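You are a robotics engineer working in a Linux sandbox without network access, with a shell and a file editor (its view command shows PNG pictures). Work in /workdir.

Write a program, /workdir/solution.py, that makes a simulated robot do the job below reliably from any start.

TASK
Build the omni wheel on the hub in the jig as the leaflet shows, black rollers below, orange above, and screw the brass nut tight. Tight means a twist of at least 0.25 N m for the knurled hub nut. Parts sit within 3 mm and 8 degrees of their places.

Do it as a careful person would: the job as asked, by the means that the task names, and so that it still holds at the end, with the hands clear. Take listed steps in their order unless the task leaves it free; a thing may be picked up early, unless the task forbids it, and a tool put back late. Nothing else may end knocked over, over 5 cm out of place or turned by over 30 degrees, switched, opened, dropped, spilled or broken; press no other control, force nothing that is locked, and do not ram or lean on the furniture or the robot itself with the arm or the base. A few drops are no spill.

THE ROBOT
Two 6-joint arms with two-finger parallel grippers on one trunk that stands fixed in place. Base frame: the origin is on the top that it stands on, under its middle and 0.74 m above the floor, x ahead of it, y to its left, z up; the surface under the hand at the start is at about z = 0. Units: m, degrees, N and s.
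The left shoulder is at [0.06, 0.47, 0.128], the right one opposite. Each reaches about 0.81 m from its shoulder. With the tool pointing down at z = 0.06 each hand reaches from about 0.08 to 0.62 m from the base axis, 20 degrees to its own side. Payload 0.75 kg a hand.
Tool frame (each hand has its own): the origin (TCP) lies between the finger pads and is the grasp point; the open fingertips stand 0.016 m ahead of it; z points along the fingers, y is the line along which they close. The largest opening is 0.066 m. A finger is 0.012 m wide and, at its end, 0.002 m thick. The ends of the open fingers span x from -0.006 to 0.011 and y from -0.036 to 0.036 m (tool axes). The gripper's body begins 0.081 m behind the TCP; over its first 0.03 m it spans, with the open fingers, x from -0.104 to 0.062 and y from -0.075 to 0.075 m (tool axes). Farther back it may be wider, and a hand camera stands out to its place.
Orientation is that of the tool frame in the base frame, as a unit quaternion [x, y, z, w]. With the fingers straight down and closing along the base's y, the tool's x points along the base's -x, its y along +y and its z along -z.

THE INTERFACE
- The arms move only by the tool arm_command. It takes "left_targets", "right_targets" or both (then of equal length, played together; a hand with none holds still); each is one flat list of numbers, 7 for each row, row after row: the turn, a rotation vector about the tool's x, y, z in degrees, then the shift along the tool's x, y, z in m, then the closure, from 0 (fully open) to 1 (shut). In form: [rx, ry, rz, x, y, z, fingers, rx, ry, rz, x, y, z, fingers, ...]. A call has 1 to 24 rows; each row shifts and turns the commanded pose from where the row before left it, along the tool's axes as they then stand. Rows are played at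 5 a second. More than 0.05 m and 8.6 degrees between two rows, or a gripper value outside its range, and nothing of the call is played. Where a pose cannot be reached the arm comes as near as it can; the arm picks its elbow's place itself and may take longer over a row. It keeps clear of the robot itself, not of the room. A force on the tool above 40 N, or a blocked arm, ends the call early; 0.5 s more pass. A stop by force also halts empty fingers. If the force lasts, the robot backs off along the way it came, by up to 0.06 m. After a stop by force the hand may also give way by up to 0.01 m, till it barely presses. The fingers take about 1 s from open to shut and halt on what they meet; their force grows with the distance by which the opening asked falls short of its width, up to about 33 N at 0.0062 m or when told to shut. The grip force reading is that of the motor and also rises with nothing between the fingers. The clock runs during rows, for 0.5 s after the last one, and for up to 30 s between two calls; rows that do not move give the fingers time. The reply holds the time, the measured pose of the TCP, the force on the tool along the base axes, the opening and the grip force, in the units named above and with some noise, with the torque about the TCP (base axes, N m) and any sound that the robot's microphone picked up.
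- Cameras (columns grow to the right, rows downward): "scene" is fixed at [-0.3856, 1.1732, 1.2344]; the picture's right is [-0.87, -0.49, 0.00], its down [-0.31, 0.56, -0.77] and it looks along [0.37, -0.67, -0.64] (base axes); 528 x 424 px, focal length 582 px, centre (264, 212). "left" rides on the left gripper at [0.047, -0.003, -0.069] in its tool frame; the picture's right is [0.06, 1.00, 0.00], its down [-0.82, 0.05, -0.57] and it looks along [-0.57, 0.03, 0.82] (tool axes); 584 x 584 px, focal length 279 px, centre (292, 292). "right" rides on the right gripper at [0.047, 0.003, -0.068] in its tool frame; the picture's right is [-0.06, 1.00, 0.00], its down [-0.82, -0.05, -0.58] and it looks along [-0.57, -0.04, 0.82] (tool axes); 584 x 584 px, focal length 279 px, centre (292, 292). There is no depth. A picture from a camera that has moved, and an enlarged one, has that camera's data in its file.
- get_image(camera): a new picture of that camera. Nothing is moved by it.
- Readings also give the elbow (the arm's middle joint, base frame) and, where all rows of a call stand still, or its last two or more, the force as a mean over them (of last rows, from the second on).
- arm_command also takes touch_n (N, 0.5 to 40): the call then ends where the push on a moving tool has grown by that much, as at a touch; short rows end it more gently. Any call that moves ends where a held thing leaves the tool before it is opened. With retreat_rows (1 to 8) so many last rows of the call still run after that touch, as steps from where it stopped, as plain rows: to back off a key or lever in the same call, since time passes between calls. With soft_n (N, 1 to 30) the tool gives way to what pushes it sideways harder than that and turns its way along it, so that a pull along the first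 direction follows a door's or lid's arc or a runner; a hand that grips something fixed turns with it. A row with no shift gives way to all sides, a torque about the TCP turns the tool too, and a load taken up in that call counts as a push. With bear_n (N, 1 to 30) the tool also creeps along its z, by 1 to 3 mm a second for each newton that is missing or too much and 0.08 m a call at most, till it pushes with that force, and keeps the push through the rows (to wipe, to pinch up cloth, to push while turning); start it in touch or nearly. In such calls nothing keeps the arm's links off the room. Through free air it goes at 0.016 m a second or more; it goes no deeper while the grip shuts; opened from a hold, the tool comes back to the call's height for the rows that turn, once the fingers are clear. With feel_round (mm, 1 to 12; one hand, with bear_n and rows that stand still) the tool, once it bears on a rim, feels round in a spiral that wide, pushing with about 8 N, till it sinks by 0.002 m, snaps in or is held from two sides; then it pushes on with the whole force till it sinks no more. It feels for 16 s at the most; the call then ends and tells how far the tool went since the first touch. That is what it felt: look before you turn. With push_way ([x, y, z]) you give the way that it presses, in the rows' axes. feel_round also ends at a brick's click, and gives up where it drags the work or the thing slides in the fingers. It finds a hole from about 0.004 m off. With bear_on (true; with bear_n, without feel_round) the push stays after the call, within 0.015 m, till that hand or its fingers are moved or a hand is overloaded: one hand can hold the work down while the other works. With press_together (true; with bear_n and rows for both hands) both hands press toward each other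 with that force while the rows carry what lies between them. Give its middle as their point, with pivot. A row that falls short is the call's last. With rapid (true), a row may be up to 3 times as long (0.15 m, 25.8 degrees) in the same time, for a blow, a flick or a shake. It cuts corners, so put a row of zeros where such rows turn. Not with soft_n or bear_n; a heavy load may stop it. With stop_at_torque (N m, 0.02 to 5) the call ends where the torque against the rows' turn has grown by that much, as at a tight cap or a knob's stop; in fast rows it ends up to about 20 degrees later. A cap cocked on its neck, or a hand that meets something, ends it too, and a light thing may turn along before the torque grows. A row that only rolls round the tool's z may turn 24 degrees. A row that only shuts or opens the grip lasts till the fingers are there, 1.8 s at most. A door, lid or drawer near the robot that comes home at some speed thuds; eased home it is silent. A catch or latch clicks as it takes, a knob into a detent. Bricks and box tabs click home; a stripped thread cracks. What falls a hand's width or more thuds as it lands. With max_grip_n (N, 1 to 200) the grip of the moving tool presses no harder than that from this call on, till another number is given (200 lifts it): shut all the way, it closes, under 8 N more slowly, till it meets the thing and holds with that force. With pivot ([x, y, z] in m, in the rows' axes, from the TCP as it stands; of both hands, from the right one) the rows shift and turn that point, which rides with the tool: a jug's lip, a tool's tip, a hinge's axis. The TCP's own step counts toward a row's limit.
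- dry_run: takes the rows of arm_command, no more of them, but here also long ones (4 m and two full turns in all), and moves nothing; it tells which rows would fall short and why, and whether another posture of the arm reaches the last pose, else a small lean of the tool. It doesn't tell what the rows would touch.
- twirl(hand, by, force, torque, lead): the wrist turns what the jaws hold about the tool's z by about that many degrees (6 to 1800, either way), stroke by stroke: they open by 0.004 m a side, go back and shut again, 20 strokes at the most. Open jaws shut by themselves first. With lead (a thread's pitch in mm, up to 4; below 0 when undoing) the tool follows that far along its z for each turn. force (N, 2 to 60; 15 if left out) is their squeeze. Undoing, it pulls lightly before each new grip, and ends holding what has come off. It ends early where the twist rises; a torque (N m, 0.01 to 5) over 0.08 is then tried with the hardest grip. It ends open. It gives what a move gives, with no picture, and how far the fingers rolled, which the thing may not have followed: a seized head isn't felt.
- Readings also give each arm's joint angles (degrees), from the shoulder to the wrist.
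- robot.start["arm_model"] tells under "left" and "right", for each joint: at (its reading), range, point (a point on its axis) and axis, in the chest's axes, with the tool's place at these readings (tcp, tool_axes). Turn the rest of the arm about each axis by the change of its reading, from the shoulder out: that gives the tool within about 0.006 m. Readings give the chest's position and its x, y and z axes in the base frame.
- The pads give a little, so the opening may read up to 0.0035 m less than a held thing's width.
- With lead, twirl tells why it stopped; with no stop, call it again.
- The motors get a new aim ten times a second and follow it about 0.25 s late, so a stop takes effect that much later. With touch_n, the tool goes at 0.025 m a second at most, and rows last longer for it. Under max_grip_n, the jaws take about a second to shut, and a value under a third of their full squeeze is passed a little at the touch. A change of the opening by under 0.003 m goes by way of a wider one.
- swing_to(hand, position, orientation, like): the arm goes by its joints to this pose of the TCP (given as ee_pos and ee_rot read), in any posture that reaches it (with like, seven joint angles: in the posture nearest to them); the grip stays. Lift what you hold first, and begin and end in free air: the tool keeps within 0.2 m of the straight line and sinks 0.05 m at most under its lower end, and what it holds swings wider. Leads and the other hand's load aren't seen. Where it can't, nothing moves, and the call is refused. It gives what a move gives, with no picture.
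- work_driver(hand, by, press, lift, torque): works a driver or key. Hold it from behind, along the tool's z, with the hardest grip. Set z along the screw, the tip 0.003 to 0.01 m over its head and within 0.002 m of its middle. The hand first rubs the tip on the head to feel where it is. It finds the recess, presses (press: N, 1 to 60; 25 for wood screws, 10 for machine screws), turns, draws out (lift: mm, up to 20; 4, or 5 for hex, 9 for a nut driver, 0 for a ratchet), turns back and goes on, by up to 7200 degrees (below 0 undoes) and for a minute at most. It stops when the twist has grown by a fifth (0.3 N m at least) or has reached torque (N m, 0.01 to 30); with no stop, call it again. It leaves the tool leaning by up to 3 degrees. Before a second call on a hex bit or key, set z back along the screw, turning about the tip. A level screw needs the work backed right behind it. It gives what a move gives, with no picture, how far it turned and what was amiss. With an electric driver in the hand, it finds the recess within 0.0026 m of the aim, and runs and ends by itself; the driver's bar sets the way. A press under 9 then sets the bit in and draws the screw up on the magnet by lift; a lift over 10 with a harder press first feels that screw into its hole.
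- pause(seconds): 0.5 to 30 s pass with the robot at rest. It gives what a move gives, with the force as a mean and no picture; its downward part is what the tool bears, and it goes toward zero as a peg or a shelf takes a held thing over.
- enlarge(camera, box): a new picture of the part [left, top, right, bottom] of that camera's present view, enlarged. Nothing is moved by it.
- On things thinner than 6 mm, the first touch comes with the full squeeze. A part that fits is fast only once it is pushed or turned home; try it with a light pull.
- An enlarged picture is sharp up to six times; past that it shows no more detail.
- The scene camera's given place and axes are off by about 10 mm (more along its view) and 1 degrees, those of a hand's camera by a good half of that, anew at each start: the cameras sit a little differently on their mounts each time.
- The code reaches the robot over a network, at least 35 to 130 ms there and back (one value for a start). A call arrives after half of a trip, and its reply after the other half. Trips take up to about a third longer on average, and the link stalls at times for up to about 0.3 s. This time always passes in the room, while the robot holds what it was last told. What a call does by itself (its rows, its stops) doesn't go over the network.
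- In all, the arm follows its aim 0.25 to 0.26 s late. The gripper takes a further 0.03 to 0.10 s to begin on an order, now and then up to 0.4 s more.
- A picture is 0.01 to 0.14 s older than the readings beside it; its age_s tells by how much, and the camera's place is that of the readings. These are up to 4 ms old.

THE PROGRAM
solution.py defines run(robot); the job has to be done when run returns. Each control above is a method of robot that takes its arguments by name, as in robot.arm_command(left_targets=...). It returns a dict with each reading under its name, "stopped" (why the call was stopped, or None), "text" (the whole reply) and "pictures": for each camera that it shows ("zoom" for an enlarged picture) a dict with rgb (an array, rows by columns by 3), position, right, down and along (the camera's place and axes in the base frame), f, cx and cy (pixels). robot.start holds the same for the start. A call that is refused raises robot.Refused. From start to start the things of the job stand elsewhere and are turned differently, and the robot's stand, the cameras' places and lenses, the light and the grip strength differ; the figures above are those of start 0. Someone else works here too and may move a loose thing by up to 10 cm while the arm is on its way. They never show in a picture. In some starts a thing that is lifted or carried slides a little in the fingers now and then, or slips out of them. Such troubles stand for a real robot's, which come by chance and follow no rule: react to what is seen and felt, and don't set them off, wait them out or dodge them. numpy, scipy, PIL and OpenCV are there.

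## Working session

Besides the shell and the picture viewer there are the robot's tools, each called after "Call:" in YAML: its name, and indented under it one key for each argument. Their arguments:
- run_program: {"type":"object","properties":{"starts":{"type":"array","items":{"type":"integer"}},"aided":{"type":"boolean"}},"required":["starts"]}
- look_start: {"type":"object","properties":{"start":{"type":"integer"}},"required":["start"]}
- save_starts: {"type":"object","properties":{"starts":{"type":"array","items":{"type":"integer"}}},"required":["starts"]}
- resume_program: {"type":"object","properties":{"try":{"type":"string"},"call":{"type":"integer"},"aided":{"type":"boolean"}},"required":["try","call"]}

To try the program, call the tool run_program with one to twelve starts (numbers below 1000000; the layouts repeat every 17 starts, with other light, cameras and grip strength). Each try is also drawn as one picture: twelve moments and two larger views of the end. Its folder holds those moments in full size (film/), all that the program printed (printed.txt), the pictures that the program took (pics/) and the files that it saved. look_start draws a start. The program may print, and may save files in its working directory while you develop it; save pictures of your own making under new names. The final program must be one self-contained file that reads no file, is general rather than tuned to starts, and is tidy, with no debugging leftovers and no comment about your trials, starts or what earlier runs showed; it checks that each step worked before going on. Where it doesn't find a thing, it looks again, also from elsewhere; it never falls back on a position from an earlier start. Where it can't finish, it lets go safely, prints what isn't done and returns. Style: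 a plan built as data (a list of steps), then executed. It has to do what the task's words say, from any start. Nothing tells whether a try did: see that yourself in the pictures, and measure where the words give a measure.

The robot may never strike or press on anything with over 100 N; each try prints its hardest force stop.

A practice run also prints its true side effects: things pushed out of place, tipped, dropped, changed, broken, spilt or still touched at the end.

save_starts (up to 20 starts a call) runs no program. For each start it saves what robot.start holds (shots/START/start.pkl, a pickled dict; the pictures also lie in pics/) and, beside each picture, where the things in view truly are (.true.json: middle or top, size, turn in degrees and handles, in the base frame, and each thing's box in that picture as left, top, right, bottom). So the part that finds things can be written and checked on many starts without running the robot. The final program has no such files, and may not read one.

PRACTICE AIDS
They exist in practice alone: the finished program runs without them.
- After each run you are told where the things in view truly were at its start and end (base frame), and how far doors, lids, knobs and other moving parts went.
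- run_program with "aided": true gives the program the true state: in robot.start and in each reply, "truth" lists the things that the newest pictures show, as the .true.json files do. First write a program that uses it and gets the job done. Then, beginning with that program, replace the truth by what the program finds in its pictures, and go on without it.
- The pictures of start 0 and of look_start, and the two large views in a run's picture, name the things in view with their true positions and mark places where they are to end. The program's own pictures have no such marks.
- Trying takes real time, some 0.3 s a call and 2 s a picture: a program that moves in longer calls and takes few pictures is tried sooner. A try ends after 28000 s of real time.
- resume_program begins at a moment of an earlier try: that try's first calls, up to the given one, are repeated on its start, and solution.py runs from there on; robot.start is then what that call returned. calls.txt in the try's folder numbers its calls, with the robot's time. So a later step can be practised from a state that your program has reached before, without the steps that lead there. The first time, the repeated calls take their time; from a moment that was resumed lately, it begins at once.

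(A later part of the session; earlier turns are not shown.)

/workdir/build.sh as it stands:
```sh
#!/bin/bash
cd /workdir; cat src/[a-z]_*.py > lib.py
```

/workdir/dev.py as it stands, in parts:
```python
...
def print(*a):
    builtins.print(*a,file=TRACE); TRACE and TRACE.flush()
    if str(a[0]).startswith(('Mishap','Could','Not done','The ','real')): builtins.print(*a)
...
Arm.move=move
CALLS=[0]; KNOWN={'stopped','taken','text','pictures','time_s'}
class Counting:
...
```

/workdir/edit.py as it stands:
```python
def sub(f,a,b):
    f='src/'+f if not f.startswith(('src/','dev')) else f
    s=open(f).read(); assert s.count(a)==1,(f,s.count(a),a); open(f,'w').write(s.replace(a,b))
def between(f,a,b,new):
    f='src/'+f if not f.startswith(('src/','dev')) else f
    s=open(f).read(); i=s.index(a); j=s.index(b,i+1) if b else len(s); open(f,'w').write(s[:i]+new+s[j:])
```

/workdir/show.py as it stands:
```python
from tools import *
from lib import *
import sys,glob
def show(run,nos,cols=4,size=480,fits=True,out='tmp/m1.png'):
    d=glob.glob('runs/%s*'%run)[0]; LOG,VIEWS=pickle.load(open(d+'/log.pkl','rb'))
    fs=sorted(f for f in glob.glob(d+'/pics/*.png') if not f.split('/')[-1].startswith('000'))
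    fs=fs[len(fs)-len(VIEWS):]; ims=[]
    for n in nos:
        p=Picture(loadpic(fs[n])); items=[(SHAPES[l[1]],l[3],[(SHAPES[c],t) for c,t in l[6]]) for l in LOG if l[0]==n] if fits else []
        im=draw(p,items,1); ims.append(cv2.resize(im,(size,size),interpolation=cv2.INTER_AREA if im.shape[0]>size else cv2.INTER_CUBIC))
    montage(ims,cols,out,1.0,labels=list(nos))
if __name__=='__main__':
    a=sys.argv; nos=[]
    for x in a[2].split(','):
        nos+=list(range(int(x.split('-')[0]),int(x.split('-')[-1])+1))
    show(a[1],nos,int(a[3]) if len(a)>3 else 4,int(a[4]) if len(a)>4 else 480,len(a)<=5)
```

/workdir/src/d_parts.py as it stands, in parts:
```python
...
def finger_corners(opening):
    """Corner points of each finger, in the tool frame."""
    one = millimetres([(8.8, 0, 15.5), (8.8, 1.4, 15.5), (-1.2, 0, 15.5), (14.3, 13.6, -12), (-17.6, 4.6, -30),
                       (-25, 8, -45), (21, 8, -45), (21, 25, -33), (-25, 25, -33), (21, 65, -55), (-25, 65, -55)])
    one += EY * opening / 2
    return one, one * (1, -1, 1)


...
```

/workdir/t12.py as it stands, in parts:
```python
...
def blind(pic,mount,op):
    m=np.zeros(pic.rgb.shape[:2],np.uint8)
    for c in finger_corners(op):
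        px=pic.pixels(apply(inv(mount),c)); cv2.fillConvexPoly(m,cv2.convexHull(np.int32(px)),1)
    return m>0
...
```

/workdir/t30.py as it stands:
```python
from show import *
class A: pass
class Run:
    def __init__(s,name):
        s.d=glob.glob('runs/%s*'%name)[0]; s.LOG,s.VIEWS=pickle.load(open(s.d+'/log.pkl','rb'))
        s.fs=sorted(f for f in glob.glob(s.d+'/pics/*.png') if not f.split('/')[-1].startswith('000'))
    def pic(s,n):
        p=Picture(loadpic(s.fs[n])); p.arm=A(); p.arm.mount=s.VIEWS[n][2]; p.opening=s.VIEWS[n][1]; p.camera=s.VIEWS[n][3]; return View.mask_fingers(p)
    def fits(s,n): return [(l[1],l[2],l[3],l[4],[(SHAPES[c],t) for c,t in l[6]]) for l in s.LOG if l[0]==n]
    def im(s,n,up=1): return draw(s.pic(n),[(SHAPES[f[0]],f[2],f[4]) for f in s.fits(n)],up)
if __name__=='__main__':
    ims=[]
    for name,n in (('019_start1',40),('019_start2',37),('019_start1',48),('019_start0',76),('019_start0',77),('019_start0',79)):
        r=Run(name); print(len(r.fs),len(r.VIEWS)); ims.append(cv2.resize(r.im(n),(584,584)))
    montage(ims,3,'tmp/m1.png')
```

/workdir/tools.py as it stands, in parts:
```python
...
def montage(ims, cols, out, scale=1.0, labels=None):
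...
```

```bash
cd /workdir; for k in 0 2 6; do echo == $k; grep -B1 -A100 '^snug' runs/023_start$k/trace.txt | grep -v '^     roll\|HEARD' | cut -c1-150; done; grep -v '^    [mP] ' runs/023_start5/trace.txt | head -8
```

```text
== 0
snug q6 141.6 lag -0.0 Tz -0.16 open 40.3 gf 33.3 F [10.1  6.2 -5.5] off [-1.6  0.4 17.5] ([(-93.0, 0.096)], [-29.0])
A q6 141.8 lag 1.3 Tz 0.03 open 40.3 gf 33.2 F [-7.3 -5.1 -0.8] off [-1.3  0.4 17.5] ([(-94.0, 0.096)], [-29.0])
A q6 143.1 lag 1.7 Tz 0.14 open 40.3 gf 32.9 F [10.6  7.4 -5.3] off [-1.2  0.4 17.5] ([(-95.0, 0.096)], [-30.0])
A q6 144.3 lag 2.1 Tz 0.18 open 40.3 gf 32.9 F [-7.8 -4.3  0.3] off [-1.3  0.3 17.6] ([(-96.0, 0.096)], [-32.0])
A q6 144.5 lag 3.4 Tz 0.47 open 40.3 gf 33.0 F [-7.8 -4.3  1. ] off [-1.3  0.3 17.6] ([(-96.0, 0.096)], [-32.0])
A q6 145.1 lag 4.5 Tz 0.59 open 40.3 gf 32.9 F [-8.4 -3.9 -0.4] off [-1.4  0.4 17.6] ([(-97.0, 0.096)], [-32.0])
open q6 145.0 lag 4.6 Tz -0.01 open 53.2 gf 0.1 F [ 8.7  5.6 -2.6] off [-1.9  0.  17.1] ([(-96.0, 0.096)], [-32.0])
   nut v30 h0.9 s0.75/0.83
down q6 -87.9 lag 0.3 Tz 0.02 open 53.2 gf 0.1 F [-0.6 -7.4 -1.2] off [ 3.2 -0.1 18.7] ([(-96.0, 0.096)], [-32.0])
shut q6 -87.9 lag 0.4 Tz 0.01 open 41.4 gf 33.2 F [ 0.  -8.  -2.2] off [ 3.2 -0.4 18.7] ([(-96.0, 0.096)], [-32.0])
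B q6 -87.8 lag 1.8 Tz 0.21 open 41.4 gf 32.3 F [ 0.4 -7.3 -2.4] off [ 3.3 -0.4 18.6] ([(-97.0, 0.096)], [-32.0])
B q6 -87.3 lag 2.9 Tz 0.48 open 41.4 gf 33.1 F [ 1.5 -5.3 -0.5] off [ 3.3 -0.4 18.6] ([(-97.0, 0.096)], [-32.0])
B q6 -86.2 lag 3.4 Tz 0.57 open 41.4 gf 33.3 F [ -0.3 -10.7  -3.4] off [ 3.5 -0.5 18.6] ([(-97.0, 0.096)], [-32.0])
B q6 -84.4 lag 3.3 Tz 0.52 open 41.5 gf 33.1 F [ -0.3 -11.3  -3.2] off [ 3.8 -0.5 18.3] ([(-97.0, 0.096)], [-32.0])
B q6 -82.5 lag 2.9 Tz 0.50 open 41.5 gf 33.6 F [-0.9 -7.8 -2. ] off [ 4.3 -0.6 18.3] ([(-98.0, 0.096)], [-32.0])
B q6 -81.0 lag 3.0 Tz 0.46 open 41.5 gf 33.6 F [ -2.1 -10.6  -2.3] off [ 4.8 -0.5 18.5] ([(-98.0, 0.096)], [-32.0])
B q6 -78.9 lag 2.5 Tz 0.42 open 41.5 gf 32.8 F [ 3.3 11.4  0.2] off [ 5.2 -0.6 18.5] ([(-98.0, 0.096)], [-32.0])
B q6 -77.3 lag 2.5 Tz 0.36 open 41.4 gf 33.3 F [ 3.2 10.5 -0.4] off [ 5.2 -0.7 18.7] ([(-98.0, 0.096)], [-32.0])
B q6 -75.0 lag 1.9 Tz 0.29 open 41.2 gf 32.0 F [ 4.2 15.9  0.8] off [ 5.2 -0.8 18.9] ([(-98.0, 0.096)], [-32.0])
B q6 -73.1 lag 1.5 Tz 0.26 open 41.1 gf 32.2 F [-3.6 -9.4 -2.5] off [ 5.3 -0.6 18.9] ([(-98.0, 0.096)], [-32.0])
B q6 -70.9 lag 0.9 Tz 0.09 open 40.6 gf 30.7 F [ 3.  10.9 -0.2] off [ 5.3 -0.5 18.8] ([(-98.0, 0.096)], [-32.0])
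B q6 -69.3 lag 0.9 Tz 0.11 open 40.4 gf 29.5 F [ 4.2 10.6  1.1] off [ 5.4 -0.7 19. ] ([(-98.0, 0.096)], [-32.0])
open q6 -69.3 lag 0.9 Tz -0.03 open 53.3 gf 0.0 F [ -3.6 -10.6  -3.4] off [ 5.7 -0.2 18.7] ([(-97.0, 0.096)], [-32.0])
   nut v31 h1.6 s0.70/0.84
down q6 -27.7 lag -0.1 Tz 0.00 open 53.3 gf 0.1 F [-12.2  -7.2  -3.2] off [ 3.8  0.5 18.9] ([(-97.0, 0.096)], [-32.0])
shut q6 -27.7 lag -0.1 Tz -0.03 open 41.1 gf 33.2 F [-5.7 -3.2 -0.3] off [ 3.9  0.2 18.9] ([(-97.0, 0.096)], [-32.0])
C q6 -28.3 lag -0.7 Tz -0.16 open 41.1 gf 33.4 F [-5.8 -3.5 -0.9] off [ 3.9  0.2 18.9] ([(-97.0, 0.096)], [-31.0])
== 2
snug q6 97.9 lag 0.0 Tz -0.15 open 40.7 gf 19.7 F [ 2.5  4.7 -1.8] off [-3.8  0.8 17.9] ([(36.0, 0.096)], [-88.0])
A q6 97.9 lag 1.6 Tz -0.03 open 40.2 gf 19.6 F [ -1.2 -11.5   0.6] off [-3.8  0.9 17.9] ([(36.0, 0.096)], [-88.0])
A q6 99.3 lag 1.9 Tz -0.04 open 40.2 gf 20.0 F [-1.  -9.4  0.2] off [-3.6  1.  17.9] ([(34.0, 0.096)], [-89.0])
A q6 100.5 lag 2.2 Tz 0.11 open 40.2 gf 19.7 F [-1.5 -9.8  0.4] off [-3.7  0.9 17.9] ([(33.0, 0.096)], [-91.0])
A q6 101.3 lag 3.1 Tz 0.25 open 40.2 gf 20.5 F [0.3 1.1 0.4] off [-3.6  1.  18. ] ([(33.0, 0.096)], [-91.0])
A q6 104.1 lag 1.9 Tz 0.07 open 39.8 gf 18.6 F [1.4 2.2 0.5] off [-4.5  0.9 18. ] ([(33.0, 0.096)], [-91.0])
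A q6 104.5 lag 3.1 Tz 0.29 open 39.7 gf 19.0 F [1.  1.8 0.9] off [-4.6  0.9 18. ] ([(32.0, 0.096)], [-91.0])
A q6 105.1 lag 4.0 Tz 0.43 open 39.7 gf 18.7 F [ 0.9  3.9 -0.4] off [-4.6  0.9 18.1] ([(32.0, 0.096)], [-91.0])
A q6 108.8 lag 2.0 Tz 0.11 open 39.3 gf 17.7 F [ 3.6  5.6 -0.6] off [-5.7  0.7 18. ] ([(32.0, 0.096)], [-91.0])
open q6 109.2 lag 1.5 Tz -0.01 open 53.1 gf 0.1 F [ 3.2  8.6 -1.2] off [-1.8 -0.6 17.9] ([(33.0, 0.096)], [-91.0])
   nut v31 h0.1 s0.76/0.83
down q6 -88.6 lag -0.0 Tz 0.04 open 53.1 gf 0.1 F [ -1.5 -10.7  -3.3] off [ 4.8  1.2 19.1] ([(33.0, 0.096)], [-91.0])
shut q6 -88.6 lag -0.1 Tz -0.04 open 40.5 gf 19.5 F [-2.2 -8.4 -1.2] off [ 4.4 -0.  17.3] ([(33.0, 0.096)], [-90.0])
B q6 -87.2 lag 0.2 Tz -0.02 open 40.3 gf 19.4 F [0.7 2.4 0.6] off [ 4.8 -0.3 17.3] ([(33.0, 0.096)], [-91.0])
B q6 -86.2 lag 0.7 Tz 0.14 open 40.2 gf 19.4 F [-1.2 -3.7  0.5] off [ 4.6 -0.4 17.3] ([(32.0, 0.096)], [-91.0])
B q6 -85.6 lag 1.7 Tz 0.32 open 40.2 gf 19.4 F [-0.2 -1.7 -0.8] off [ 4.7 -0.5 17.3] ([(32.0, 0.096)], [-92.0])
B q6 -84.6 lag 2.4 Tz 0.41 open 40.3 gf 19.3 F [ 0.2 -2.3 -0.3] off [ 4.7 -0.6 17.3] ([(32.0, 0.096)], [-92.0])
B q6 -83.4 lag 2.7 Tz 0.50 open 40.3 gf 19.4 F [-0.1 -3.9 -0.3] off [ 4.8 -0.9 17.1] ([(32.0, 0.096)], [-92.0])
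B q6 -82.1 lag 3.1 Tz 0.56 open 40.2 gf 18.7 F [-1.1 -6.2 -0.5] off [ 5.  -0.8 17.1] ([(31.0, 0.096)], [-92.0])
B q6 -80.4 lag 3.0 Tz 0.50 open 40.3 gf 18.9 F [-0.8 -6.6  0.6] off [ 5.6 -0.8 17.2] ([(31.0, 0.096)], [-92.0])
B q6 -79.1 lag 3.2 Tz 0.50 open 40.4 gf 19.9 F [3.8 9.1 0.5] off [ 6.  -0.9 17.3] ([(30.0, 0.096)], [-92.0])
B q6 -76.8 lag 2.5 Tz 0.44 open 41.0 gf 20.2 F [ 2.4 11.   2.2] off [ 6.2 -0.9 17.6] ([(30.0, 0.096)], [-92.0])
B q6 -75.7 lag 3.1 Tz 0.47 open 41.0 gf 19.8 F [-1.6 -2.5  0.4] off [ 6.5 -1.  17.7] ([(30.0, 0.096)], [-92.0])
B q6 -73.8 lag 2.8 Tz 0.45 open 40.9 gf 20.0 F [-0.1  1.4 -0.4] off [ 7.1 -1.1 17.7] ([(30.0, 0.096)], [-92.0])
B q6 -72.2 lag 2.8 Tz 0.45 open 40.8 gf 20.0 F [-2.6 -4.1 -0.2] off [ 7.5 -1.  17.8] ([(30.0, 0.096)], [-92.0])
open q6 -72.2 lag 2.8 Tz 0.04 open 53.1 gf 0.1 F [1.8 2.9 1.7] off [ 8.1 -1.6 17.6] ([(31.0, 0.096)], [-92.0])
   nut v32 h-0.1 s0.75/0.84
== 6
snug q6 138.2 lag 0.0 Tz -0.06 open 40.8 gf 18.3 F [-8.5 -8.5 -0.7] off [-3.8  0.5 18. ] ([(156.0, 0.096)], [91.0])
A q6 138.6 lag 1.2 Tz 0.11 open 40.8 gf 18.6 F [-9.5 -8.1  0.4] off [-3.6  0.5 18. ] ([(156.0, 0.096)], [90.0])
A q6 139.9 lag 1.6 Tz 0.11 open 40.8 gf 17.9 F [10.1  7.4 -3.8] off [-3.9  0.4 17.9] ([(155.0, 0.096)], [89.0])
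A q6 140.4 lag 2.6 Tz 0.31 open 40.8 gf 17.9 F [-3.7 -1.6  0.5] off [-3.8  0.4 18. ] ([(154.0, 0.096)], [88.0])
A q6 143.0 lag 1.7 Tz 0.18 open 40.3 gf 16.9 F [-2.7 -2.2 -0.6] off [-4.6  0.5 18.2] ([(154.0, 0.096)], [89.0])
A q6 144.0 lag 2.2 Tz 0.23 open 40.0 gf 16.9 F [-2.2  0.4  0.4] off [-4.9  0.6 18.3] ([(154.0, 0.096)], [89.0])
A q6 145.7 lag 2.1 Tz 0.23 open 40.0 gf 16.4 F [2.5 1.8 0.4] off [-5.   0.8 18.3] ([(154.0, 0.096)], [89.0])
A q6 147.8 lag 1.6 Tz 0.19 open 39.2 gf 19.2 F [15.9  9.9 -4.1] off [-6.1  0.4 18.6] ([(155.0, 0.096)], [89.0])
A q6 149.0 lag 2.0 Tz 0.22 open 39.2 gf 19.4 F [14.2  8.2 -2.7] off [-6.5  0.4 18.7] ([(155.0, 0.096)], [89.0])
open q6 150.1 lag 1.0 Tz 0.04 open 53.2 gf 0.1 F [0.4 1.1 0.2] off [-3.9  0.9 18.5] ([(155.0, 0.096)], [89.0])
   nut v30 h0.6 s0.77/0.84
down q6 -88.9 lag -0.0 Tz -0.01 open 53.2 gf 0.0 F [ 1.7 14.1  4. ] off [ 4.  -0.2 19.7] ([(155.0, 0.096)], [89.0])
shut q6 -88.9 lag -0.1 Tz -0.06 open 41.5 gf 19.5 F [  0.1 -12.8  -4.5] off [ 3.9 -0.2 19.6] ([(155.0, 0.096)], [89.0])
B q6 -88.0 lag 0.7 Tz 0.09 open 41.5 gf 19.6 F [-0.7 -7.  -2.3] off [ 3.8 -0.2 19.6] ([(154.0, 0.096)], [88.0])
B q6 -86.9 lag 1.2 Tz 0.14 open 41.5 gf 20.0 F [ -1.4 -15.4  -6.4] off [ 3.9 -0.2 19.5] ([(154.0, 0.096)], [88.0])
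B q6 -85.3 lag 1.2 Tz 0.09 open 41.3 gf 20.2 F [ -1.4 -14.4  -6.7] off [ 3.8 -0.2 19.3] ([(154.0, 0.096)], [88.0])
B q6 -83.1 lag 0.5 Tz 0.05 open 41.0 gf 18.5 F [-0.3 -4.3 -1.4] off [ 4.1 -0.2 19.3] ([(154.0, 0.096)], [88.0])
B q6 -81.7 lag 0.8 Tz 0.03 open 40.8 gf 18.1 F [0.2 2.7 0.1] off [ 4.5 -0.3 19.6] ([(154.0, 0.096)], [88.0])
B q6 -80.3 lag 1.0 Tz 0.23 open 40.2 gf 17.9 F [ 2.9 16.5  1.2] off [ 4.5 -0.3 19.6] ([(154.0, 0.096)], [88.0])
B q6 -79.5 lag 1.8 Tz 0.28 open 40.2 gf 17.9 F [-1.1 -9.  -3.4] off [ 4.6 -0.4 19.6] ([(154.0, 0.096)], [88.0])
B q6 -78.4 lag 2.3 Tz 0.40 open 40.2 gf 17.8 F [ 2.7 13.   1. ] off [ 4.9 -0.3 19.5] ([(153.0, 0.096)], [88.0])
B q6 -77.5 lag 3.0 Tz 0.43 open 40.2 gf 17.8 F [ -3.4 -15.5  -5. ] off [ 5.  -0.3 19.3] ([(153.0, 0.096)], [88.0])
B q6 -76.0 lag 3.1 Tz 0.47 open 40.2 gf 18.1 F [ -2.3 -12.3  -5.3] off [ 5.1 -0.3 19.3] ([(152.0, 0.096)], [88.0])
B q6 -74.2 lag 2.8 Tz 0.45 open 40.1 gf 18.1 F [-2.6 -9.7 -2.4] off [ 5.6 -0.4 19.3] ([(152.0, 0.096)], [88.0])
B q6 -72.4 lag 2.7 Tz 0.46 open 40.7 gf 18.7 F [-2.7 -8.7 -2.1] off [ 6.  -0.4 19.5] ([(152.0, 0.096)], [88.0])
open q6 -69.9 lag 0.2 Tz 0.03 open 53.4 gf 0.0 F [2.5 7.1 2. ] off [ 4.3 -0.4 19.4] ([(152.0, 0.096)], [88.0])
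   nut v31 h-0.4 s0.82/0.81
  HEARD call 1 [('truth', [{'name': 'slotted plate', 'centre': [0.213, 0.189, 0.006], 'size': [0.141, 0.147, 0.012], 'yaw': -171.0, 'tilt': 0, 'foot_top_z': [0.0, 0.012]}, {'name': 'middle plate', 'centre': [0.177, -0.058, 0.015], 'size': [0.147, 0.147, 0.03], 'yaw': 120.0, 'tilt': 0, 'foot_top_z': [0.0, 0.03]}, {'name': 'cover plate', 'centre': [0.455, -0.145, 0.006], 'size': [0.147, 0.141, 0.012], 'yaw': -78.0, 'tilt': 0, 'foot_top_z': [0.0, 0.012]}, {'name': 'wheel roller', 'centre': [0.286, 0.546, 0.013], 'size': [0.05, 0.025, 0.025], 'yaw': 35.0, 'tilt': 0, 'foot_top_z': [0.0, 0.025]}, {'name': 'wheel roller', 'centre': [0.524, 0.457, 0.013], 'size': [0.05, 0.025, 0.025], 'yaw': -103.0, 'tilt': 0, 'foot_top_z': [0.0, 0.025]}, {'name': 'wheel roller', 'centre': [0.331, 0.315, 0.021], 'size': [0.05, 0.025, 0.025], 'yaw': -17.0, 'tilt': 4, 'foot_top_z': [0.007, 0.035]}, {'name': 'wheel roller', 'centre': [0.067, 0.336, 0.013], 'size': [0.05, 0.025, 0.025], 'yaw': 132.0, 'tilt': 0, 'foot_top_z': [0.0, 0.025]}, {'name': 'wheel roller', 'centre': [0.405, 0.23, 0.013], 'size': [0.05, 0.025, 0.025], 'yaw': 180.0, 'tilt': 0, 'foot_top_z': [0.0, 0.025]}, {'name': 'wheel roller', 'centre': [0.385, 0.147, 0.013], 'size': [0.05, 0.025, 0.025], 'yaw': 158.0, 'tilt': 0, 'foot_top_z': [0.0, 0.025]}, {'name': 'wheel roller', 'centre': [0.393, -0.336, 0.013], 'size': [0.05, 0.025, 0.025], 'yaw': 112.0, 'tilt': 0, 'foot_top_z': [0.0, 0.025]}, {'name': 'wheel roller', 'centre': [0.549, -0.302, 0.013], 'size': [0.05, 0.025, 0.025], 'yaw': -178.0, 'tilt': 0, 'foot_top_z': [0.0, 0.025]}, {'name': 'wheel roller', 'centre': [0.237, -0.385, 0.013], 'size': [0.05, 0.025, 0.025], 'yaw': 156.0, 'tilt': 0, 'foot_top_z': [0.0, 0.025]}, {'name': 'wheel roller', 'centre':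 [0.201, -0.255, 0.021], 'size': [0.05, 0.025, 0.025], 'yaw': 114.0, 'tilt': 0, 'foot_top_z': [0.008, 0.033]}, {'name': 'wheel roller', 'centre': [0.423, -0.026, 0.013], 'size': [0.05, 0.025, 0.025], 'yaw': 15.0, 'tilt': 0, 'foot_top_z': [0.0, 0.025]}, {'name': 'wheel roller', 'centre': [0.298, -0.416, 0.013], 'size': [0.05, 0.025, 0.025], 'yaw': -91.0, 'tilt': 0, 'foot_top_z': [0.0, 0.025]}, {'name': 'knurled hub nut', 'centre': [0.484, 0.049, 0.007], 'size': [0.042, 0.042, 0.014], 'yaw': -158.0, 'tilt': 0, 'foot_top_z': [0.0, 0.014]}])]
  HEARD call 2 [('truth', [{'name': 'slotted plate', 'centre': [0.213, 0.189, 0.006], 'size': [0.141, 0.147, 0.012], 'yaw': -171.0, 'tilt': 0, 'foot_top_z': [0.0, 0.012]}, {'name': 'middle plate', 'centre': [0.177, -0.058, 0.015], 'size': [0.147, 0.147, 0.03], 'yaw': 120.0, 'tilt': 0, 'foot_top_z': [0.0, 0.03]}, {'name': 'cover plate', 'centre': [0.455, -0.145, 0.006], 'size': [0.147, 0.141, 0.012], 'yaw': -78.0, 'tilt': 0, 'foot_top_z': [0.0, 0.012]}, {'name': 'wheel roller', 'centre': [0.286, 0.546, 0.013], 'size': [0.05, 0.025, 0.025], 'yaw': 35.0, 'tilt': 0, 'foot_top_z': [0.0, 0.025]}, {'name': 'wheel roller', 'centre': [0.524, 0.457, 0.013], 'size': [0.05, 0.025, 0.025], 'yaw': -103.0, 'tilt': 0, 'foot_top_z': [0.0, 0.025]}, {'name': 'wheel roller', 'centre': [0.331, 0.315, 0.021], 'size': [0.05, 0.025, 0.025], 'yaw': -17.0, 'tilt': 4, 'foot_top_z': [0.007, 0.035]}, {'name': 'wheel roller', 'centre': [0.067, 0.336, 0.013], 'size': [0.05, 0.025, 0.025], 'yaw': 132.0, 'tilt': 0, 'foot_top_z': [0.0, 0.025]}, {'name': 'wheel roller', 'centre': [0.405, 0.23, 0.013], 'size': [0.05, 0.025, 0.025], 'yaw': 180.0, 'tilt': 0, 'foot_top_z': [0.0, 0.025]}, {'name': 'wheel roller', 'centre': [0.385, 0.147, 0.013], 'size': [0.05, 0.025, 0.025],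 'yaw': 158.0, 'tilt': 0, 'foot_top_z': [0.0, 0.025]}, {'name': 'wheel roller', 'centre': [0.393, -0.336, 0.013], 'size': [0.05, 0.025, 0.025], 'yaw': 112.0, 'tilt': 0, 'foot_top_z': [0.0, 0.025]}, {'name': 'wheel roller', 'centre': [0.549, -0.302, 0.013], 'size': [0.05, 0.025, 0.025], 'yaw': -178.0, 'tilt': 0, 'foot_top_z': [0.0, 0.025]}, {'name': 'wheel roller', 'centre': [0.237, -0.385, 0.013], 'size': [0.05, 0.025, 0.025], 'yaw': 156.0, 'tilt': 0, 'foot_top_z': [0.0, 0.025]}, {'name': 'wheel roller', 'centre': [0.201, -0.255, 0.021], 'size': [0.05, 0.025, 0.025], 'yaw': 114.0, 'tilt': 0, 'foot_top_z': [0.008, 0.033]}, {'name': 'wheel roller', 'centre': [0.423, -0.026, 0.013], 'size': [0.05, 0.025, 0.025], 'yaw': 15.0, 'tilt': 0, 'foot_top_z': [0.0, 0.025]}, {'name': 'wheel roller', 'centre': [0.298, -0.416, 0.013], 'size': [0.05, 0.025, 0.025], 'yaw': -91.0, 'tilt': 0, 'foot_top_z': [0.0, 0.025]}, {'name': 'knurled hub nut', 'centre': [0.484, 0.049, 0.007], 'size': [0.042, 0.042, 0.014], 'yaw': -158.0, 'tilt': 0, 'foot_top_z': [0.0, 0.014]}])]
survey 1s [326.4  39.3   0. ] [1, 1, 1, 6, 6, 1] [ 0.  -0.4  0.1] [-0.   0.4 -0.5]
SEAT blue left cost 6 from [211.6 187.7  -0.1] lean 8/8 v0 call 2 t2
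  HEARD call 3 [('truth', [{'name': 'slotted plate', 'centre': [0.213, 0.189, 0.006], 'size': [0.141, 0.147, 0.012], 'yaw': -171.0, 'tilt': 0, 'foot_top_z': [0.0, 0.012]}, {'name': 'middle plate', 'centre': [0.177, -0.058, 0.015], 'size': [0.147, 0.147, 0.03], 'yaw': 120.0, 'tilt': 0, 'foot_top_z': [0.0, 0.03]}, {'name': 'cover plate', 'centre': [0.455, -0.145, 0.006], 'size': [0.147, 0.141, 0.012], 'yaw': -78.0, 'tilt': 0, 'foot_top_z': [0.0, 0.012]}, {'name': 'wheel roller', 'centre': [0.286, 0.546, 0.013], 'size': [0.05, 0.025, 0.025], 'yaw': 35.0, 'tilt': 0, 'foot_top_z': [0.0, 0.025]}, {'name': 'wheel roller', 'centre': [0.524, 0.457, 0.013], 'size': [0.05, 0.025, 0.025], 'yaw': -103.0, 'tilt': 0, 'foot_top_z': [0.0, 0.025]}, {'name': 'wheel roller', 'centre': [0.331, 0.315, 0.021], 'size': [0.05, 0.025, 0.025], 'yaw': -17.0, 'tilt': 4, 'foot_top_z': [0.007, 0.035]}, {'name': 'wheel roller', 'centre': [0.067, 0.336, 0.013], 'size': [0.05, 0.025, 0.025], 'yaw': 132.0, 'tilt': 0, 'foot_top_z': [0.0, 0.025]}, {'name': 'wheel roller', 'centre': [0.405, 0.23, 0.013], 'size': [0.05, 0.025, 0.025], 'yaw': 180.0, 'tilt': 0, 'foot_top_z': [0.0, 0.025]}, {'name': 'wheel roller', 'centre': [0.385, 0.147, 0.013], 'size': [0.05, 0.025, 0.025], 'yaw': 158.0, 'tilt': 0, 'foot_top_z': [0.0, 0.025]}, {'name': 'wheel roller', 'centre': [0.393, -0.336, 0.013], 'size': [0.05, 0.025, 0.025], 'yaw': 112.0, 'tilt': 0, 'foot_top_z': [0.0, 0.025]}, {'name': 'wheel roller', 'centre': [0.549, -0.302, 0.013], 'size': [0.05, 0.025, 0.025], 'yaw': -178.0, 'tilt': 0, 'foot_top_z': [0.0, 0.025]}, {'name': 'wheel roller', 'centre': [0.237, -0.385, 0.013], 'size': [0.05, 0.025, 0.025], 'yaw': 156.0, 'tilt': 0, 'foot_top_z': [0.0, 0.025]}, {'name': 'wheel roller', 'centre': [0.201, -0.255, 0.021], 'size':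 [0.05, 0.025, 0.025], 'yaw': 114.0, 'tilt': 0, 'foot_top_z': [0.008, 0.033]}, {'name': 'wheel roller', 'centre': [0.423, -0.026, 0.013], 'size': [0.05, 0.025, 0.025], 'yaw': 15.0, 'tilt': 0, 'foot_top_z': [0.0, 0.025]}, {'name': 'wheel roller', 'centre': [0.298, -0.416, 0.013], 'size': [0.05, 0.025, 0.025], 'yaw': -91.0, 'tilt': 0, 'foot_top_z': [0.0, 0.025]}, {'name': 'knurled hub nut', 'centre': [0.484, 0.049, 0.007], 'size': [0.042, 0.042, 0.014], 'yaw': -158.0, 'tilt': 0, 'foot_top_z': [0.0, 0.014]}])]
  HEARD call 4 [('truth', [{'name': 'slotted plate', 'centre': [0.213, 0.189, 0.006], 'size': [0.141, 0.147, 0.012], 'yaw': -171.0, 'tilt': 0, 'foot_top_z': [0.0, 0.012]}, {'name': 'middle plate', 'centre': [0.177, -0.058, 0.015], 'size': [0.147, 0.147, 0.03], 'yaw': 120.0, 'tilt': 0, 'foot_top_z': [0.0, 0.03]}, {'name': 'cover plate', 'centre': [0.455, -0.145, 0.006], 'size': [0.147, 0.141, 0.012], 'yaw': -78.0, 'tilt': 0, 'foot_top_z': [0.0, 0.012]}, {'name': 'wheel roller', 'centre': [0.286, 0.546, 0.013], 'size': [0.05, 0.025, 0.025], 'yaw': 35.0, 'tilt': 0, 'foot_top_z': [0.0, 0.025]}, {'name': 'wheel roller', 'centre': [0.524, 0.457, 0.013], 'size': [0.05, 0.025, 0.025], 'yaw': -103.0, 'tilt': 0, 'foot_top_z': [0.0, 0.025]}, {'name': 'wheel roller', 'centre': [0.331, 0.315, 0.021], 'size': [0.05, 0.025, 0.025], 'yaw': -17.0, 'tilt': 4, 'foot_top_z': [0.007, 0.035]}, {'name': 'wheel roller', 'centre': [0.067, 0.336, 0.013], 'size': [0.05, 0.025, 0.025], 'yaw': 132.0, 'tilt': 0, 'foot_top_z': [0.0, 0.025]}, {'name': 'wheel roller', 'centre': [0.405, 0.23, 0.013], 'size': [0.05, 0.025, 0.025], 'yaw': 180.0, 'tilt': 0, 'foot_top_z': [0.0, 0.025]}, {'name': 'wheel roller', 'centre': [0.385, 0.147, 0.013], 'size': [0.05, 0.025, 0.025], 'yaw': 158.0, 'tilt': 0, 'foot_top_z':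 [0.0, 0.025]}, {'name': 'wheel roller', 'centre': [0.393, -0.336, 0.013], 'size': [0.05, 0.025, 0.025], 'yaw': 112.0, 'tilt': 0, 'foot_top_z': [0.0, 0.025]}, {'name': 'wheel roller', 'centre': [0.549, -0.302, 0.013], 'size': [0.05, 0.025, 0.025], 'yaw': -178.0, 'tilt': 0, 'foot_top_z': [0.0, 0.025]}, {'name': 'wheel roller', 'centre': [0.237, -0.385, 0.013], 'size': [0.05, 0.025, 0.025], 'yaw': 156.0, 'tilt': 0, 'foot_top_z': [0.0, 0.025]}, {'name': 'wheel roller', 'centre': [0.201, -0.255, 0.021], 'size': [0.05, 0.025, 0.025], 'yaw': 114.0, 'tilt': 0, 'foot_top_z': [0.008, 0.033]}, {'name': 'wheel roller', 'centre': [0.423, -0.026, 0.013], 'size': [0.05, 0.025, 0.025], 'yaw': 15.0, 'tilt': 0, 'foot_top_z': [0.0, 0.025]}, {'name': 'wheel roller', 'centre': [0.298, -0.416, 0.013], 'size': [0.05, 0.025, 0.025], 'yaw': -91.0, 'tilt': 0, 'foot_top_z': [0.0, 0.025]}, {'name': 'knurled hub nut', 'centre': [0.484, 0.049, 0.007], 'size': [0.042, 0.042, 0.014], 'yaw': -158.0, 'tilt': 0, 'foot_top_z': [0.0, 0.014]}])]
  HEARD call 5 [('truth', [{'name': 'slotted plate', 'centre': [0.213, 0.189, 0.006], 'size': [0.141, 0.147, 0.012], 'yaw': -171.0, 'tilt': 0, 'foot_top_z': [0.0, 0.012]}, {'name': 'middle plate', 'centre': [0.177, -0.058, 0.015], 'size': [0.147, 0.147, 0.03], 'yaw': 120.0, 'tilt': 0, 'foot_top_z': [0.0, 0.03]}, {'name': 'cover plate', 'centre': [0.455, -0.145, 0.006], 'size': [0.147, 0.141, 0.012], 'yaw': -78.0, 'tilt': 0, 'foot_top_z': [0.0, 0.012]}, {'name': 'wheel roller', 'centre': [0.286, 0.546, 0.013], 'size': [0.05, 0.025, 0.025], 'yaw': 35.0, 'tilt': 0, 'foot_top_z': [0.0, 0.025]}, {'name': 'wheel roller', 'centre': [0.524, 0.457, 0.013], 'size': [0.05, 0.025, 0.025], 'yaw': -103.0, 'tilt': 0, 'foot_top_z': [0.0, 0.025]}, {'name': 'wheel roller', 'centre':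 [0.331, 0.315, 0.021], 'size': [0.05, 0.025, 0.025], 'yaw': -17.0, 'tilt': 4, 'foot_top_z': [0.007, 0.035]}, {'name': 'wheel roller', 'centre': [0.067, 0.336, 0.013], 'size': [0.05, 0.025, 0.025], 'yaw': 132.0, 'tilt': 0, 'foot_top_z': [0.0, 0.025]}, {'name': 'wheel roller', 'centre': [0.405, 0.23, 0.013], 'size': [0.05, 0.025, 0.025], 'yaw': 180.0, 'tilt': 0, 'foot_top_z': [0.0, 0.025]}, {'name': 'wheel roller', 'centre': [0.385, 0.147, 0.013], 'size': [0.05, 0.025, 0.025], 'yaw': 158.0, 'tilt': 0, 'foot_top_z': [0.0, 0.025]}, {'name': 'wheel roller', 'centre': [0.393, -0.336, 0.013], 'size': [0.05, 0.025, 0.025], 'yaw': 112.0, 'tilt': 0, 'foot_top_z': [0.0, 0.025]}, {'name': 'wheel roller', 'centre': [0.549, -0.302, 0.013], 'size': [0.05, 0.025, 0.025], 'yaw': -178.0, 'tilt': 0, 'foot_top_z': [0.0, 0.025]}, {'name': 'wheel roller', 'centre': [0.237, -0.385, 0.013], 'size': [0.05, 0.025, 0.025], 'yaw': 156.0, 'tilt': 0, 'foot_top_z': [0.0, 0.025]}, {'name': 'wheel roller', 'centre': [0.201, -0.255, 0.021], 'size': [0.05, 0.025, 0.025], 'yaw': 114.0, 'tilt': 0, 'foot_top_z': [0.008, 0.033]}, {'name': 'wheel roller', 'centre': [0.423, -0.026, 0.013], 'size': [0.05, 0.025, 0.025], 'yaw': 15.0, 'tilt': 0, 'foot_top_z': [0.0, 0.025]}, {'name': 'wheel roller', 'centre': [0.298, -0.416, 0.013], 'size': [0.05, 0.025, 0.025], 'yaw': -91.0, 'tilt': 0, 'foot_top_z': [0.0, 0.025]}, {'name': 'knurled hub nut', 'centre': [0.484, 0.049, 0.007], 'size': [0.042, 0.042, 0.014], 'yaw': -158.0, 'tilt': 0, 'foot_top_z': [0.0, 0.014]}])]
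  HEARD call 6 [('truth', [{'name': 'slotted plate', 'centre': [0.213, 0.189, 0.006], 'size': [0.141, 0.147, 0.012], 'yaw': -171.0, 'tilt': 0, 'foot_top_z': [0.0, 0.012]}, {'name': 'middle plate', 'centre': [0.177, -0.058, 0.015], 'size': [0.147, 0.147, 0.03], 'yaw': 120.0, 'tilt': 0, 'foot_top_z': [0.0, 0.03]}, {'name': 'cover plate', 'centre': [0.455, -0.145, 0.006], 'size': [0.147, 0.141, 0.012], 'yaw': -78.0, 'tilt': 0, 'foot_top_z': [0.0, 0.012]}, {'name': 'wheel roller', 'centre': [0.286, 0.546, 0.013], 'size': [0.05, 0.025, 0.025], 'yaw': 35.0, 'tilt': 0, 'foot_top_z': [0.0, 0.025]}, {'name': 'wheel roller', 'centre': [0.524, 0.457, 0.013], 'size': [0.05, 0.025, 0.025], 'yaw': -103.0, 'tilt': 0, 'foot_top_z': [0.0, 0.025]}, {'name': 'wheel roller', 'centre': [0.331, 0.315, 0.021], 'size': [0.05, 0.025, 0.025], 'yaw': -17.0, 'tilt': 4, 'foot_top_z': [0.007, 0.035]}, {'name': 'wheel roller', 'centre': [0.067, 0.336, 0.013], 'size': [0.05, 0.025, 0.025], 'yaw': 132.0, 'tilt': 0, 'foot_top_z': [0.0, 0.025]}, {'name': 'wheel roller', 'centre': [0.405, 0.23, 0.013], 'size': [0.05, 0.025, 0.025], 'yaw': 180.0, 'tilt': 0, 'foot_top_z': [0.0, 0.025]}, {'name': 'wheel roller', 'centre': [0.385, 0.147, 0.013], 'size': [0.05, 0.025, 0.025], 'yaw': 158.0, 'tilt': 0, 'foot_top_z': [0.0, 0.025]}, {'name': 'wheel roller', 'centre': [0.393, -0.336, 0.013], 'size': [0.05, 0.025, 0.025], 'yaw': 112.0, 'tilt': 0, 'foot_top_z': [0.0, 0.025]}, {'name': 'wheel roller', 'centre': [0.549, -0.302, 0.013], 'size': [0.05, 0.025, 0.025], 'yaw': -178.0, 'tilt': 0, 'foot_top_z': [0.0, 0.025]}, {'name': 'wheel roller', 'centre': [0.237, -0.385, 0.013], 'size': [0.05, 0.025, 0.025], 'yaw': 156.0, 'tilt': 0, 'foot_top_z': [0.0, 0.025]}, {'name': 'wheel roller', 'centre': [0.201, -0.255, 0.021], 'size':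 [0.05, 0.025, 0.025], 'yaw': 114.0, 'tilt': 0, 'foot_top_z': [0.008, 0.033]}, {'name': 'wheel roller', 'centre': [0.423, -0.026, 0.013], 'size': [0.05, 0.025, 0.025], 'yaw': 15.0, 'tilt': 0, 'foot_top_z': [0.0, 0.025]}, {'name': 'wheel roller', 'centre': [0.298, -0.416, 0.013], 'size': [0.05, 0.025, 0.025], 'yaw': -91.0, 'tilt': 0, 'foot_top_z': [0.0, 0.025]}, {'name': 'knurled hub nut', 'centre': [0.484, 0.049, 0.007], 'size': [0.042, 0.042, 0.014], 'yaw': -158.0, 'tilt': 0, 'foot_top_z': [0.0, 0.014]}])]
```

```bash
cd /workdir; sed -i "s/KNOWN={'stopped',/KNOWN={'truth','stopped',/" dev.py; for k in 0 2 6; do echo == $k; grep '^C\|^open' runs/023_start$k/trace.txt | tail -11 | cut -c1-150 | sed 's/F \[[^]]*\]//'; grep '^shut' runs/023_start$k/trace.txt | head -4| cut -c1-150 | sed 's/F \[[^]]*\]//'; done
```

```text
== 0
C q6 -28.3 lag -0.7 Tz -0.16 open 41.1 gf 33.4  off [ 3.9  0.2 18.9] ([(-97.0, 0.096)], [-31.0])
C q6 -29.4 lag -0.8 Tz -0.10 open 41.1 gf 33.0  off [ 3.8  0.2 18.9] ([(-96.0, 0.096)], [-30.0])
C q6 -30.8 lag -0.6 Tz -0.13 open 41.1 gf 32.4  off [ 3.8  0.2 18.7] ([(-94.0, 0.096)], [-29.0])
C q6 -30.9 lag -1.7 Tz -0.22 open 41.1 gf 32.7  off [ 3.8  0.2 18.7] ([(-94.0, 0.096)], [-29.0])
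C q6 -31.9 lag -1.9 Tz -0.29 open 41.0 gf 32.8  off [ 3.9  0.2 18.7] ([(-94.0, 0.096)], [-29.0])
C q6 -33.4 lag -1.6 Tz -0.23 open 41.0 gf 32.1  off [ 3.8  0.2 18.7] ([(-94.0, 0.096)], [-29.0])
C q6 -34.6 lag -1.6 Tz -0.20 open 40.9 gf 31.9  off [ 3.9  0.1 18.7] ([(-94.0, 0.096)], [-29.0])
C q6 -36.8 lag -0.6 Tz -0.08 open 40.4 gf 31.2  off [ 3.9  0.  18.7] ([(-94.0, 0.096)], [-29.0])
C q6 -37.9 lag -0.7 Tz -0.11 open 40.5 gf 30.9  off [ 3.9  0.1 18.7] ([(-94.0, 0.096)], [-29.0])
C q6 -39.0 lag -0.8 Tz -0.11 open 40.2 gf 29.6  off [ 3.9  0.1 18.7] ([(-94.0, 0.096)], [-29.0])
open q6 -39.8 lag -0.1 Tz -0.03 open 53.0 gf 0.1  off [ 4.  -0.2 18.6] ([(-94.0, 0.096)], [-29.0])
shut q6 -148.8 lag -0.0 Tz 0.01 open 40.0 gf 33.0  off [-0.   0.6 26.5] ([(17.0, 0.104)], [-31.0])
shut q6 -148.3 lag -0.2 Tz -0.02 open 39.9 gf 32.9  off [-1.3  0.3 24.6] ([(77.0, 0.102)], [-31.0])
shut q6 -148.6 lag 0.2 Tz 0.02 open 40.1 gf 32.6  off [-1.4  0.1 23.2] ([(137.0, 0.1)], [-31.0])
shut q6 -148.8 lag -0.1 Tz 0.03 open 40.3 gf 32.7  off [-1.4  0.4 19.6] ([(-163.0, 0.098)], [-31.0])
== 2
C q6 -29.3 lag -0.4 Tz -0.06 open 40.8 gf 19.9  off [ 4.   0.3 16.9] ([(31.0, 0.096)], [-91.0])
C q6 -30.2 lag -0.7 Tz -0.05 open 40.8 gf 20.2  off [ 3.7  0.3 16.7] ([(32.0, 0.096)], [-90.0])
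C q6 -31.3 lag -0.7 Tz -0.09 open 40.8 gf 19.7  off [ 3.8  0.  16.7] ([(33.0, 0.096)], [-89.0])
C q6 -31.5 lag -1.8 Tz -0.23 open 40.8 gf 19.8  off [ 3.8  0.  16.7] ([(34.0, 0.096)], [-89.0])
C q6 -32.0 lag -2.5 Tz -0.41 open 40.8 gf 19.5  off [ 3.8  0.  16.7] ([(34.0, 0.096)], [-89.0])
C q6 -32.7 lag -2.9 Tz -0.49 open 40.8 gf 20.7  off [ 3.6  0.  16.7] ([(34.0, 0.096)], [-88.0])
C q6 -34.2 lag -2.7 Tz -0.42 open 41.1 gf 19.7  off [ 3.3  0.  16.8] ([(34.0, 0.096)], [-88.0])
C q6 -35.7 lag -2.4 Tz -0.36 open 41.3 gf 19.9  off [ 2.8  0.1 17. ] ([(34.0, 0.096)], [-88.0])
C q6 -37.0 lag -2.3 Tz -0.38 open 41.4 gf 19.8  off [ 2.8  0.  17. ] ([(35.0, 0.096)], [-88.0])
C q6 -38.0 lag -2.4 Tz -0.33 open 41.6 gf 20.1  off [ 2.9  0.1 17. ] ([(35.0, 0.096)], [-88.0])
open q6 -40.5 lag 0.1 Tz 0.01 open 53.5 gf 0.0  off [ 3.1  0.1 17.2] ([(35.0, 0.096)], [-88.0])
shut q6 -149.5 lag 0.1 Tz 0.01 open 40.4 gf 20.2  off [-1.7 -0.6 27.3] ([(100.0, 0.104)], [-91.0])
shut q6 -148.9 lag -0.3 Tz 0.00 open 40.4 gf 20.4  off [-1.6 -0.7 25.2] ([(159.0, 0.102)], [-91.0])
shut q6 -148.9 lag -0.1 Tz -0.08 open 40.4 gf 20.4  off [-1.2 -0.9 23.1] ([(-141.0, 0.1)], [-91.0])
shut q6 -149.0 lag -0.1 Tz 0.00 open 40.2 gf 19.9  off [-1.3 -1.1 19.6] ([(-82.0, 0.098)], [-91.0])
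== 6
C q6 -28.6 lag -0.3 Tz -0.07 open 41.5 gf 19.7  off [ 3.3 -0.1 17.4] ([(153.0, 0.096)], [89.0])
C q6 -29.4 lag -0.7 Tz -0.11 open 41.5 gf 20.1  off [ 3.4 -0.  17.4] ([(154.0, 0.096)], [90.0])
C q6 -30.3 lag -1.0 Tz -0.16 open 41.5 gf 19.4  off [ 3.3  0.  17.4] ([(155.0, 0.096)], [91.0])
C q6 -30.8 lag -1.7 Tz -0.27 open 41.5 gf 19.9  off [ 3.3  0.1 17.4] ([(155.0, 0.096)], [91.0])
C q6 -31.1 lag -2.6 Tz -0.36 open 41.5 gf 19.8  off [ 3.3  0.1 17.4] ([(156.0, 0.096)], [91.0])
C q6 -32.6 lag -2.3 Tz -0.37 open 41.4 gf 19.8  off [ 3.3  0.2 17.4] ([(156.0, 0.096)], [91.0])
C q6 -34.1 lag -2.0 Tz -0.31 open 41.5 gf 20.1  off [ 3.3  0.1 17.4] ([(156.0, 0.096)], [92.0])
C q6 -35.3 lag -2.0 Tz -0.36 open 41.5 gf 20.1  off [ 3.5  0.2 17.4] ([(156.0, 0.096)], [92.0])
C q6 -36.5 lag -2.0 Tz -0.34 open 41.5 gf 20.0  off [ 3.7  0.2 17.3] ([(156.0, 0.096)], [92.0])
C q6 -38.3 lag -1.4 Tz -0.23 open 41.5 gf 19.8  off [ 3.2  0.2 17.4] ([(156.0, 0.096)], [92.0])
open q6 -39.6 lag -0.1 Tz -0.02 open 53.4 gf 0.1  off [ 3.3  0.2 17.5] ([(156.0, 0.096)], [92.0])
shut q6 -149.0 lag -0.0 Tz 0.02 open 41.4 gf 20.0  off [-0.4 -0.2 27.3] ([(-125.0, 0.104)], [89.0])
shut q6 -148.7 lag -0.3 Tz 0.00 open 41.3 gf 20.0  off [-0.7 -0.3 23.5] ([(-64.0, 0.102)], [89.0])
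shut q6 -148.9 lag -0.0 Tz -0.01 open 41.7 gf 19.4  off [-1.2 -0.3 22.5] ([(-3.0, 0.1)], [89.0])
shut q6 -149.1 lag 0.1 Tz -0.01 open 41.6 gf 19.5  off [-0.4 -0.3 20.5] ([(57.0, 0.098)], [89.0])
```

```bash
cd /workdir; cat > t35.py <<'E'
from t30 import *
import sys
for name in sys.argv[1:]:
    r=Run(name)
    print(name,[(l[0],l[1],round(l[4],2),l[5]) for l in r.LOG if l[4]<0.55 and l[1] in ('green','white','blue','nut') and l[0]>23 and l[0]<93][:30])
E
python t35.py 022_start5; python - <<'E'
from t30 import *
r=Run('023_start5'); print([(l[0],l[1],round(l[4],2),l[5]) for l in r.LOG if l[1]=='green'][:8])
E
```

```text
022_start5 [(56, 'green', 0.45, 214), (92, 'green', 0.25, 273)]
[(6, 'green', 0.48, 210), (12, 'green', 0.64, 278), (12, 'green', 0.65, 279), (16, 'green', 0.24, 216), (19, 'green', 0.25, 222), (22, 'green', 0.25, 223), (27, 'green', 0.28, 222), (30, 'green', 0.25, 223)]
```

```bash
cd /workdir; python show.py 022_start5 56,92 2 584
```

```text
(no output)
```

View /workdir/tmp/m1.png

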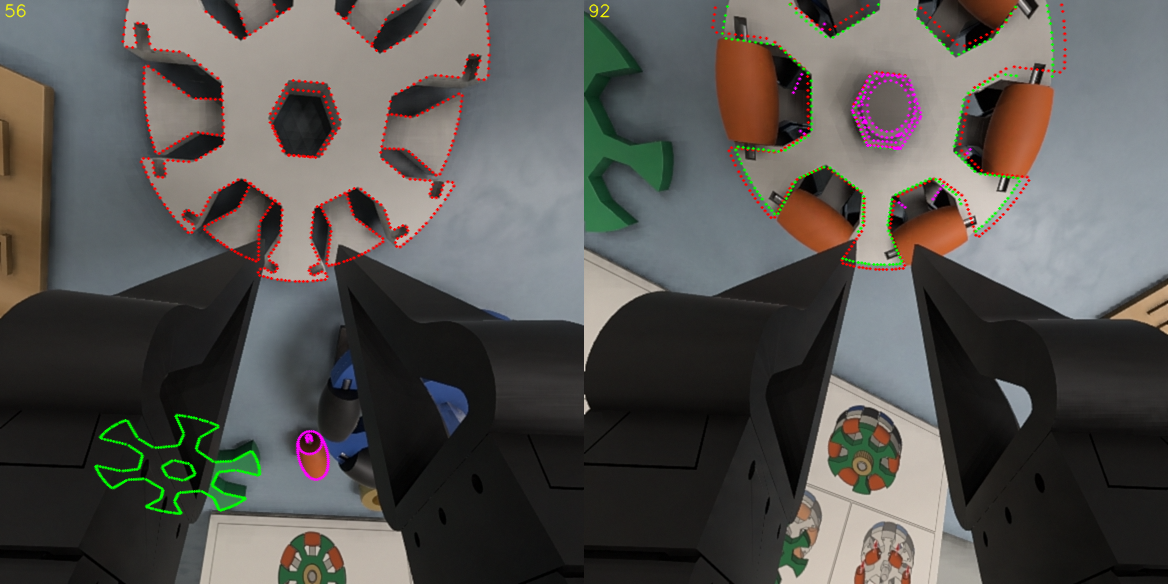

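```bash
cd /workdir; python - <<'E'
from edit import *
sub('d_parts.py','''                       (-25, 8, -45), (21, 8, -45), (21, 25, -33), (-25, 25, -33), (21, 65, -55), (-25, 65, -55)])''','''                       (-25, 7, -45), (21, 8, -45), (21, 25, -33), (-25, 25, -33), (21, 65, -55), (-25, 65, -55),
                       (-25, 9, -64)])''')
E
./build.sh; cat > t36.py <<'E'
from t30 import *
r=Run('022_start5'); ims=[]
for n in (56,92,30,3,66,95):
    p=r.pic(n); im=p.rgb.copy(); e=cv2.morphologyEx(p.blind.astype(np.uint8),cv2.MORPH_GRADIENT,np.ones((3,3),np.uint8))>0
    im=np.clip(im.astype(int)*1.6,0,255).astype(np.uint8); im[e]=(255,0,0); ims.append(cv2.resize(im,(440,440)))
montage(ims,3,'tmp/m1.png')
E
python t36.py
```

```text
(no output)
```

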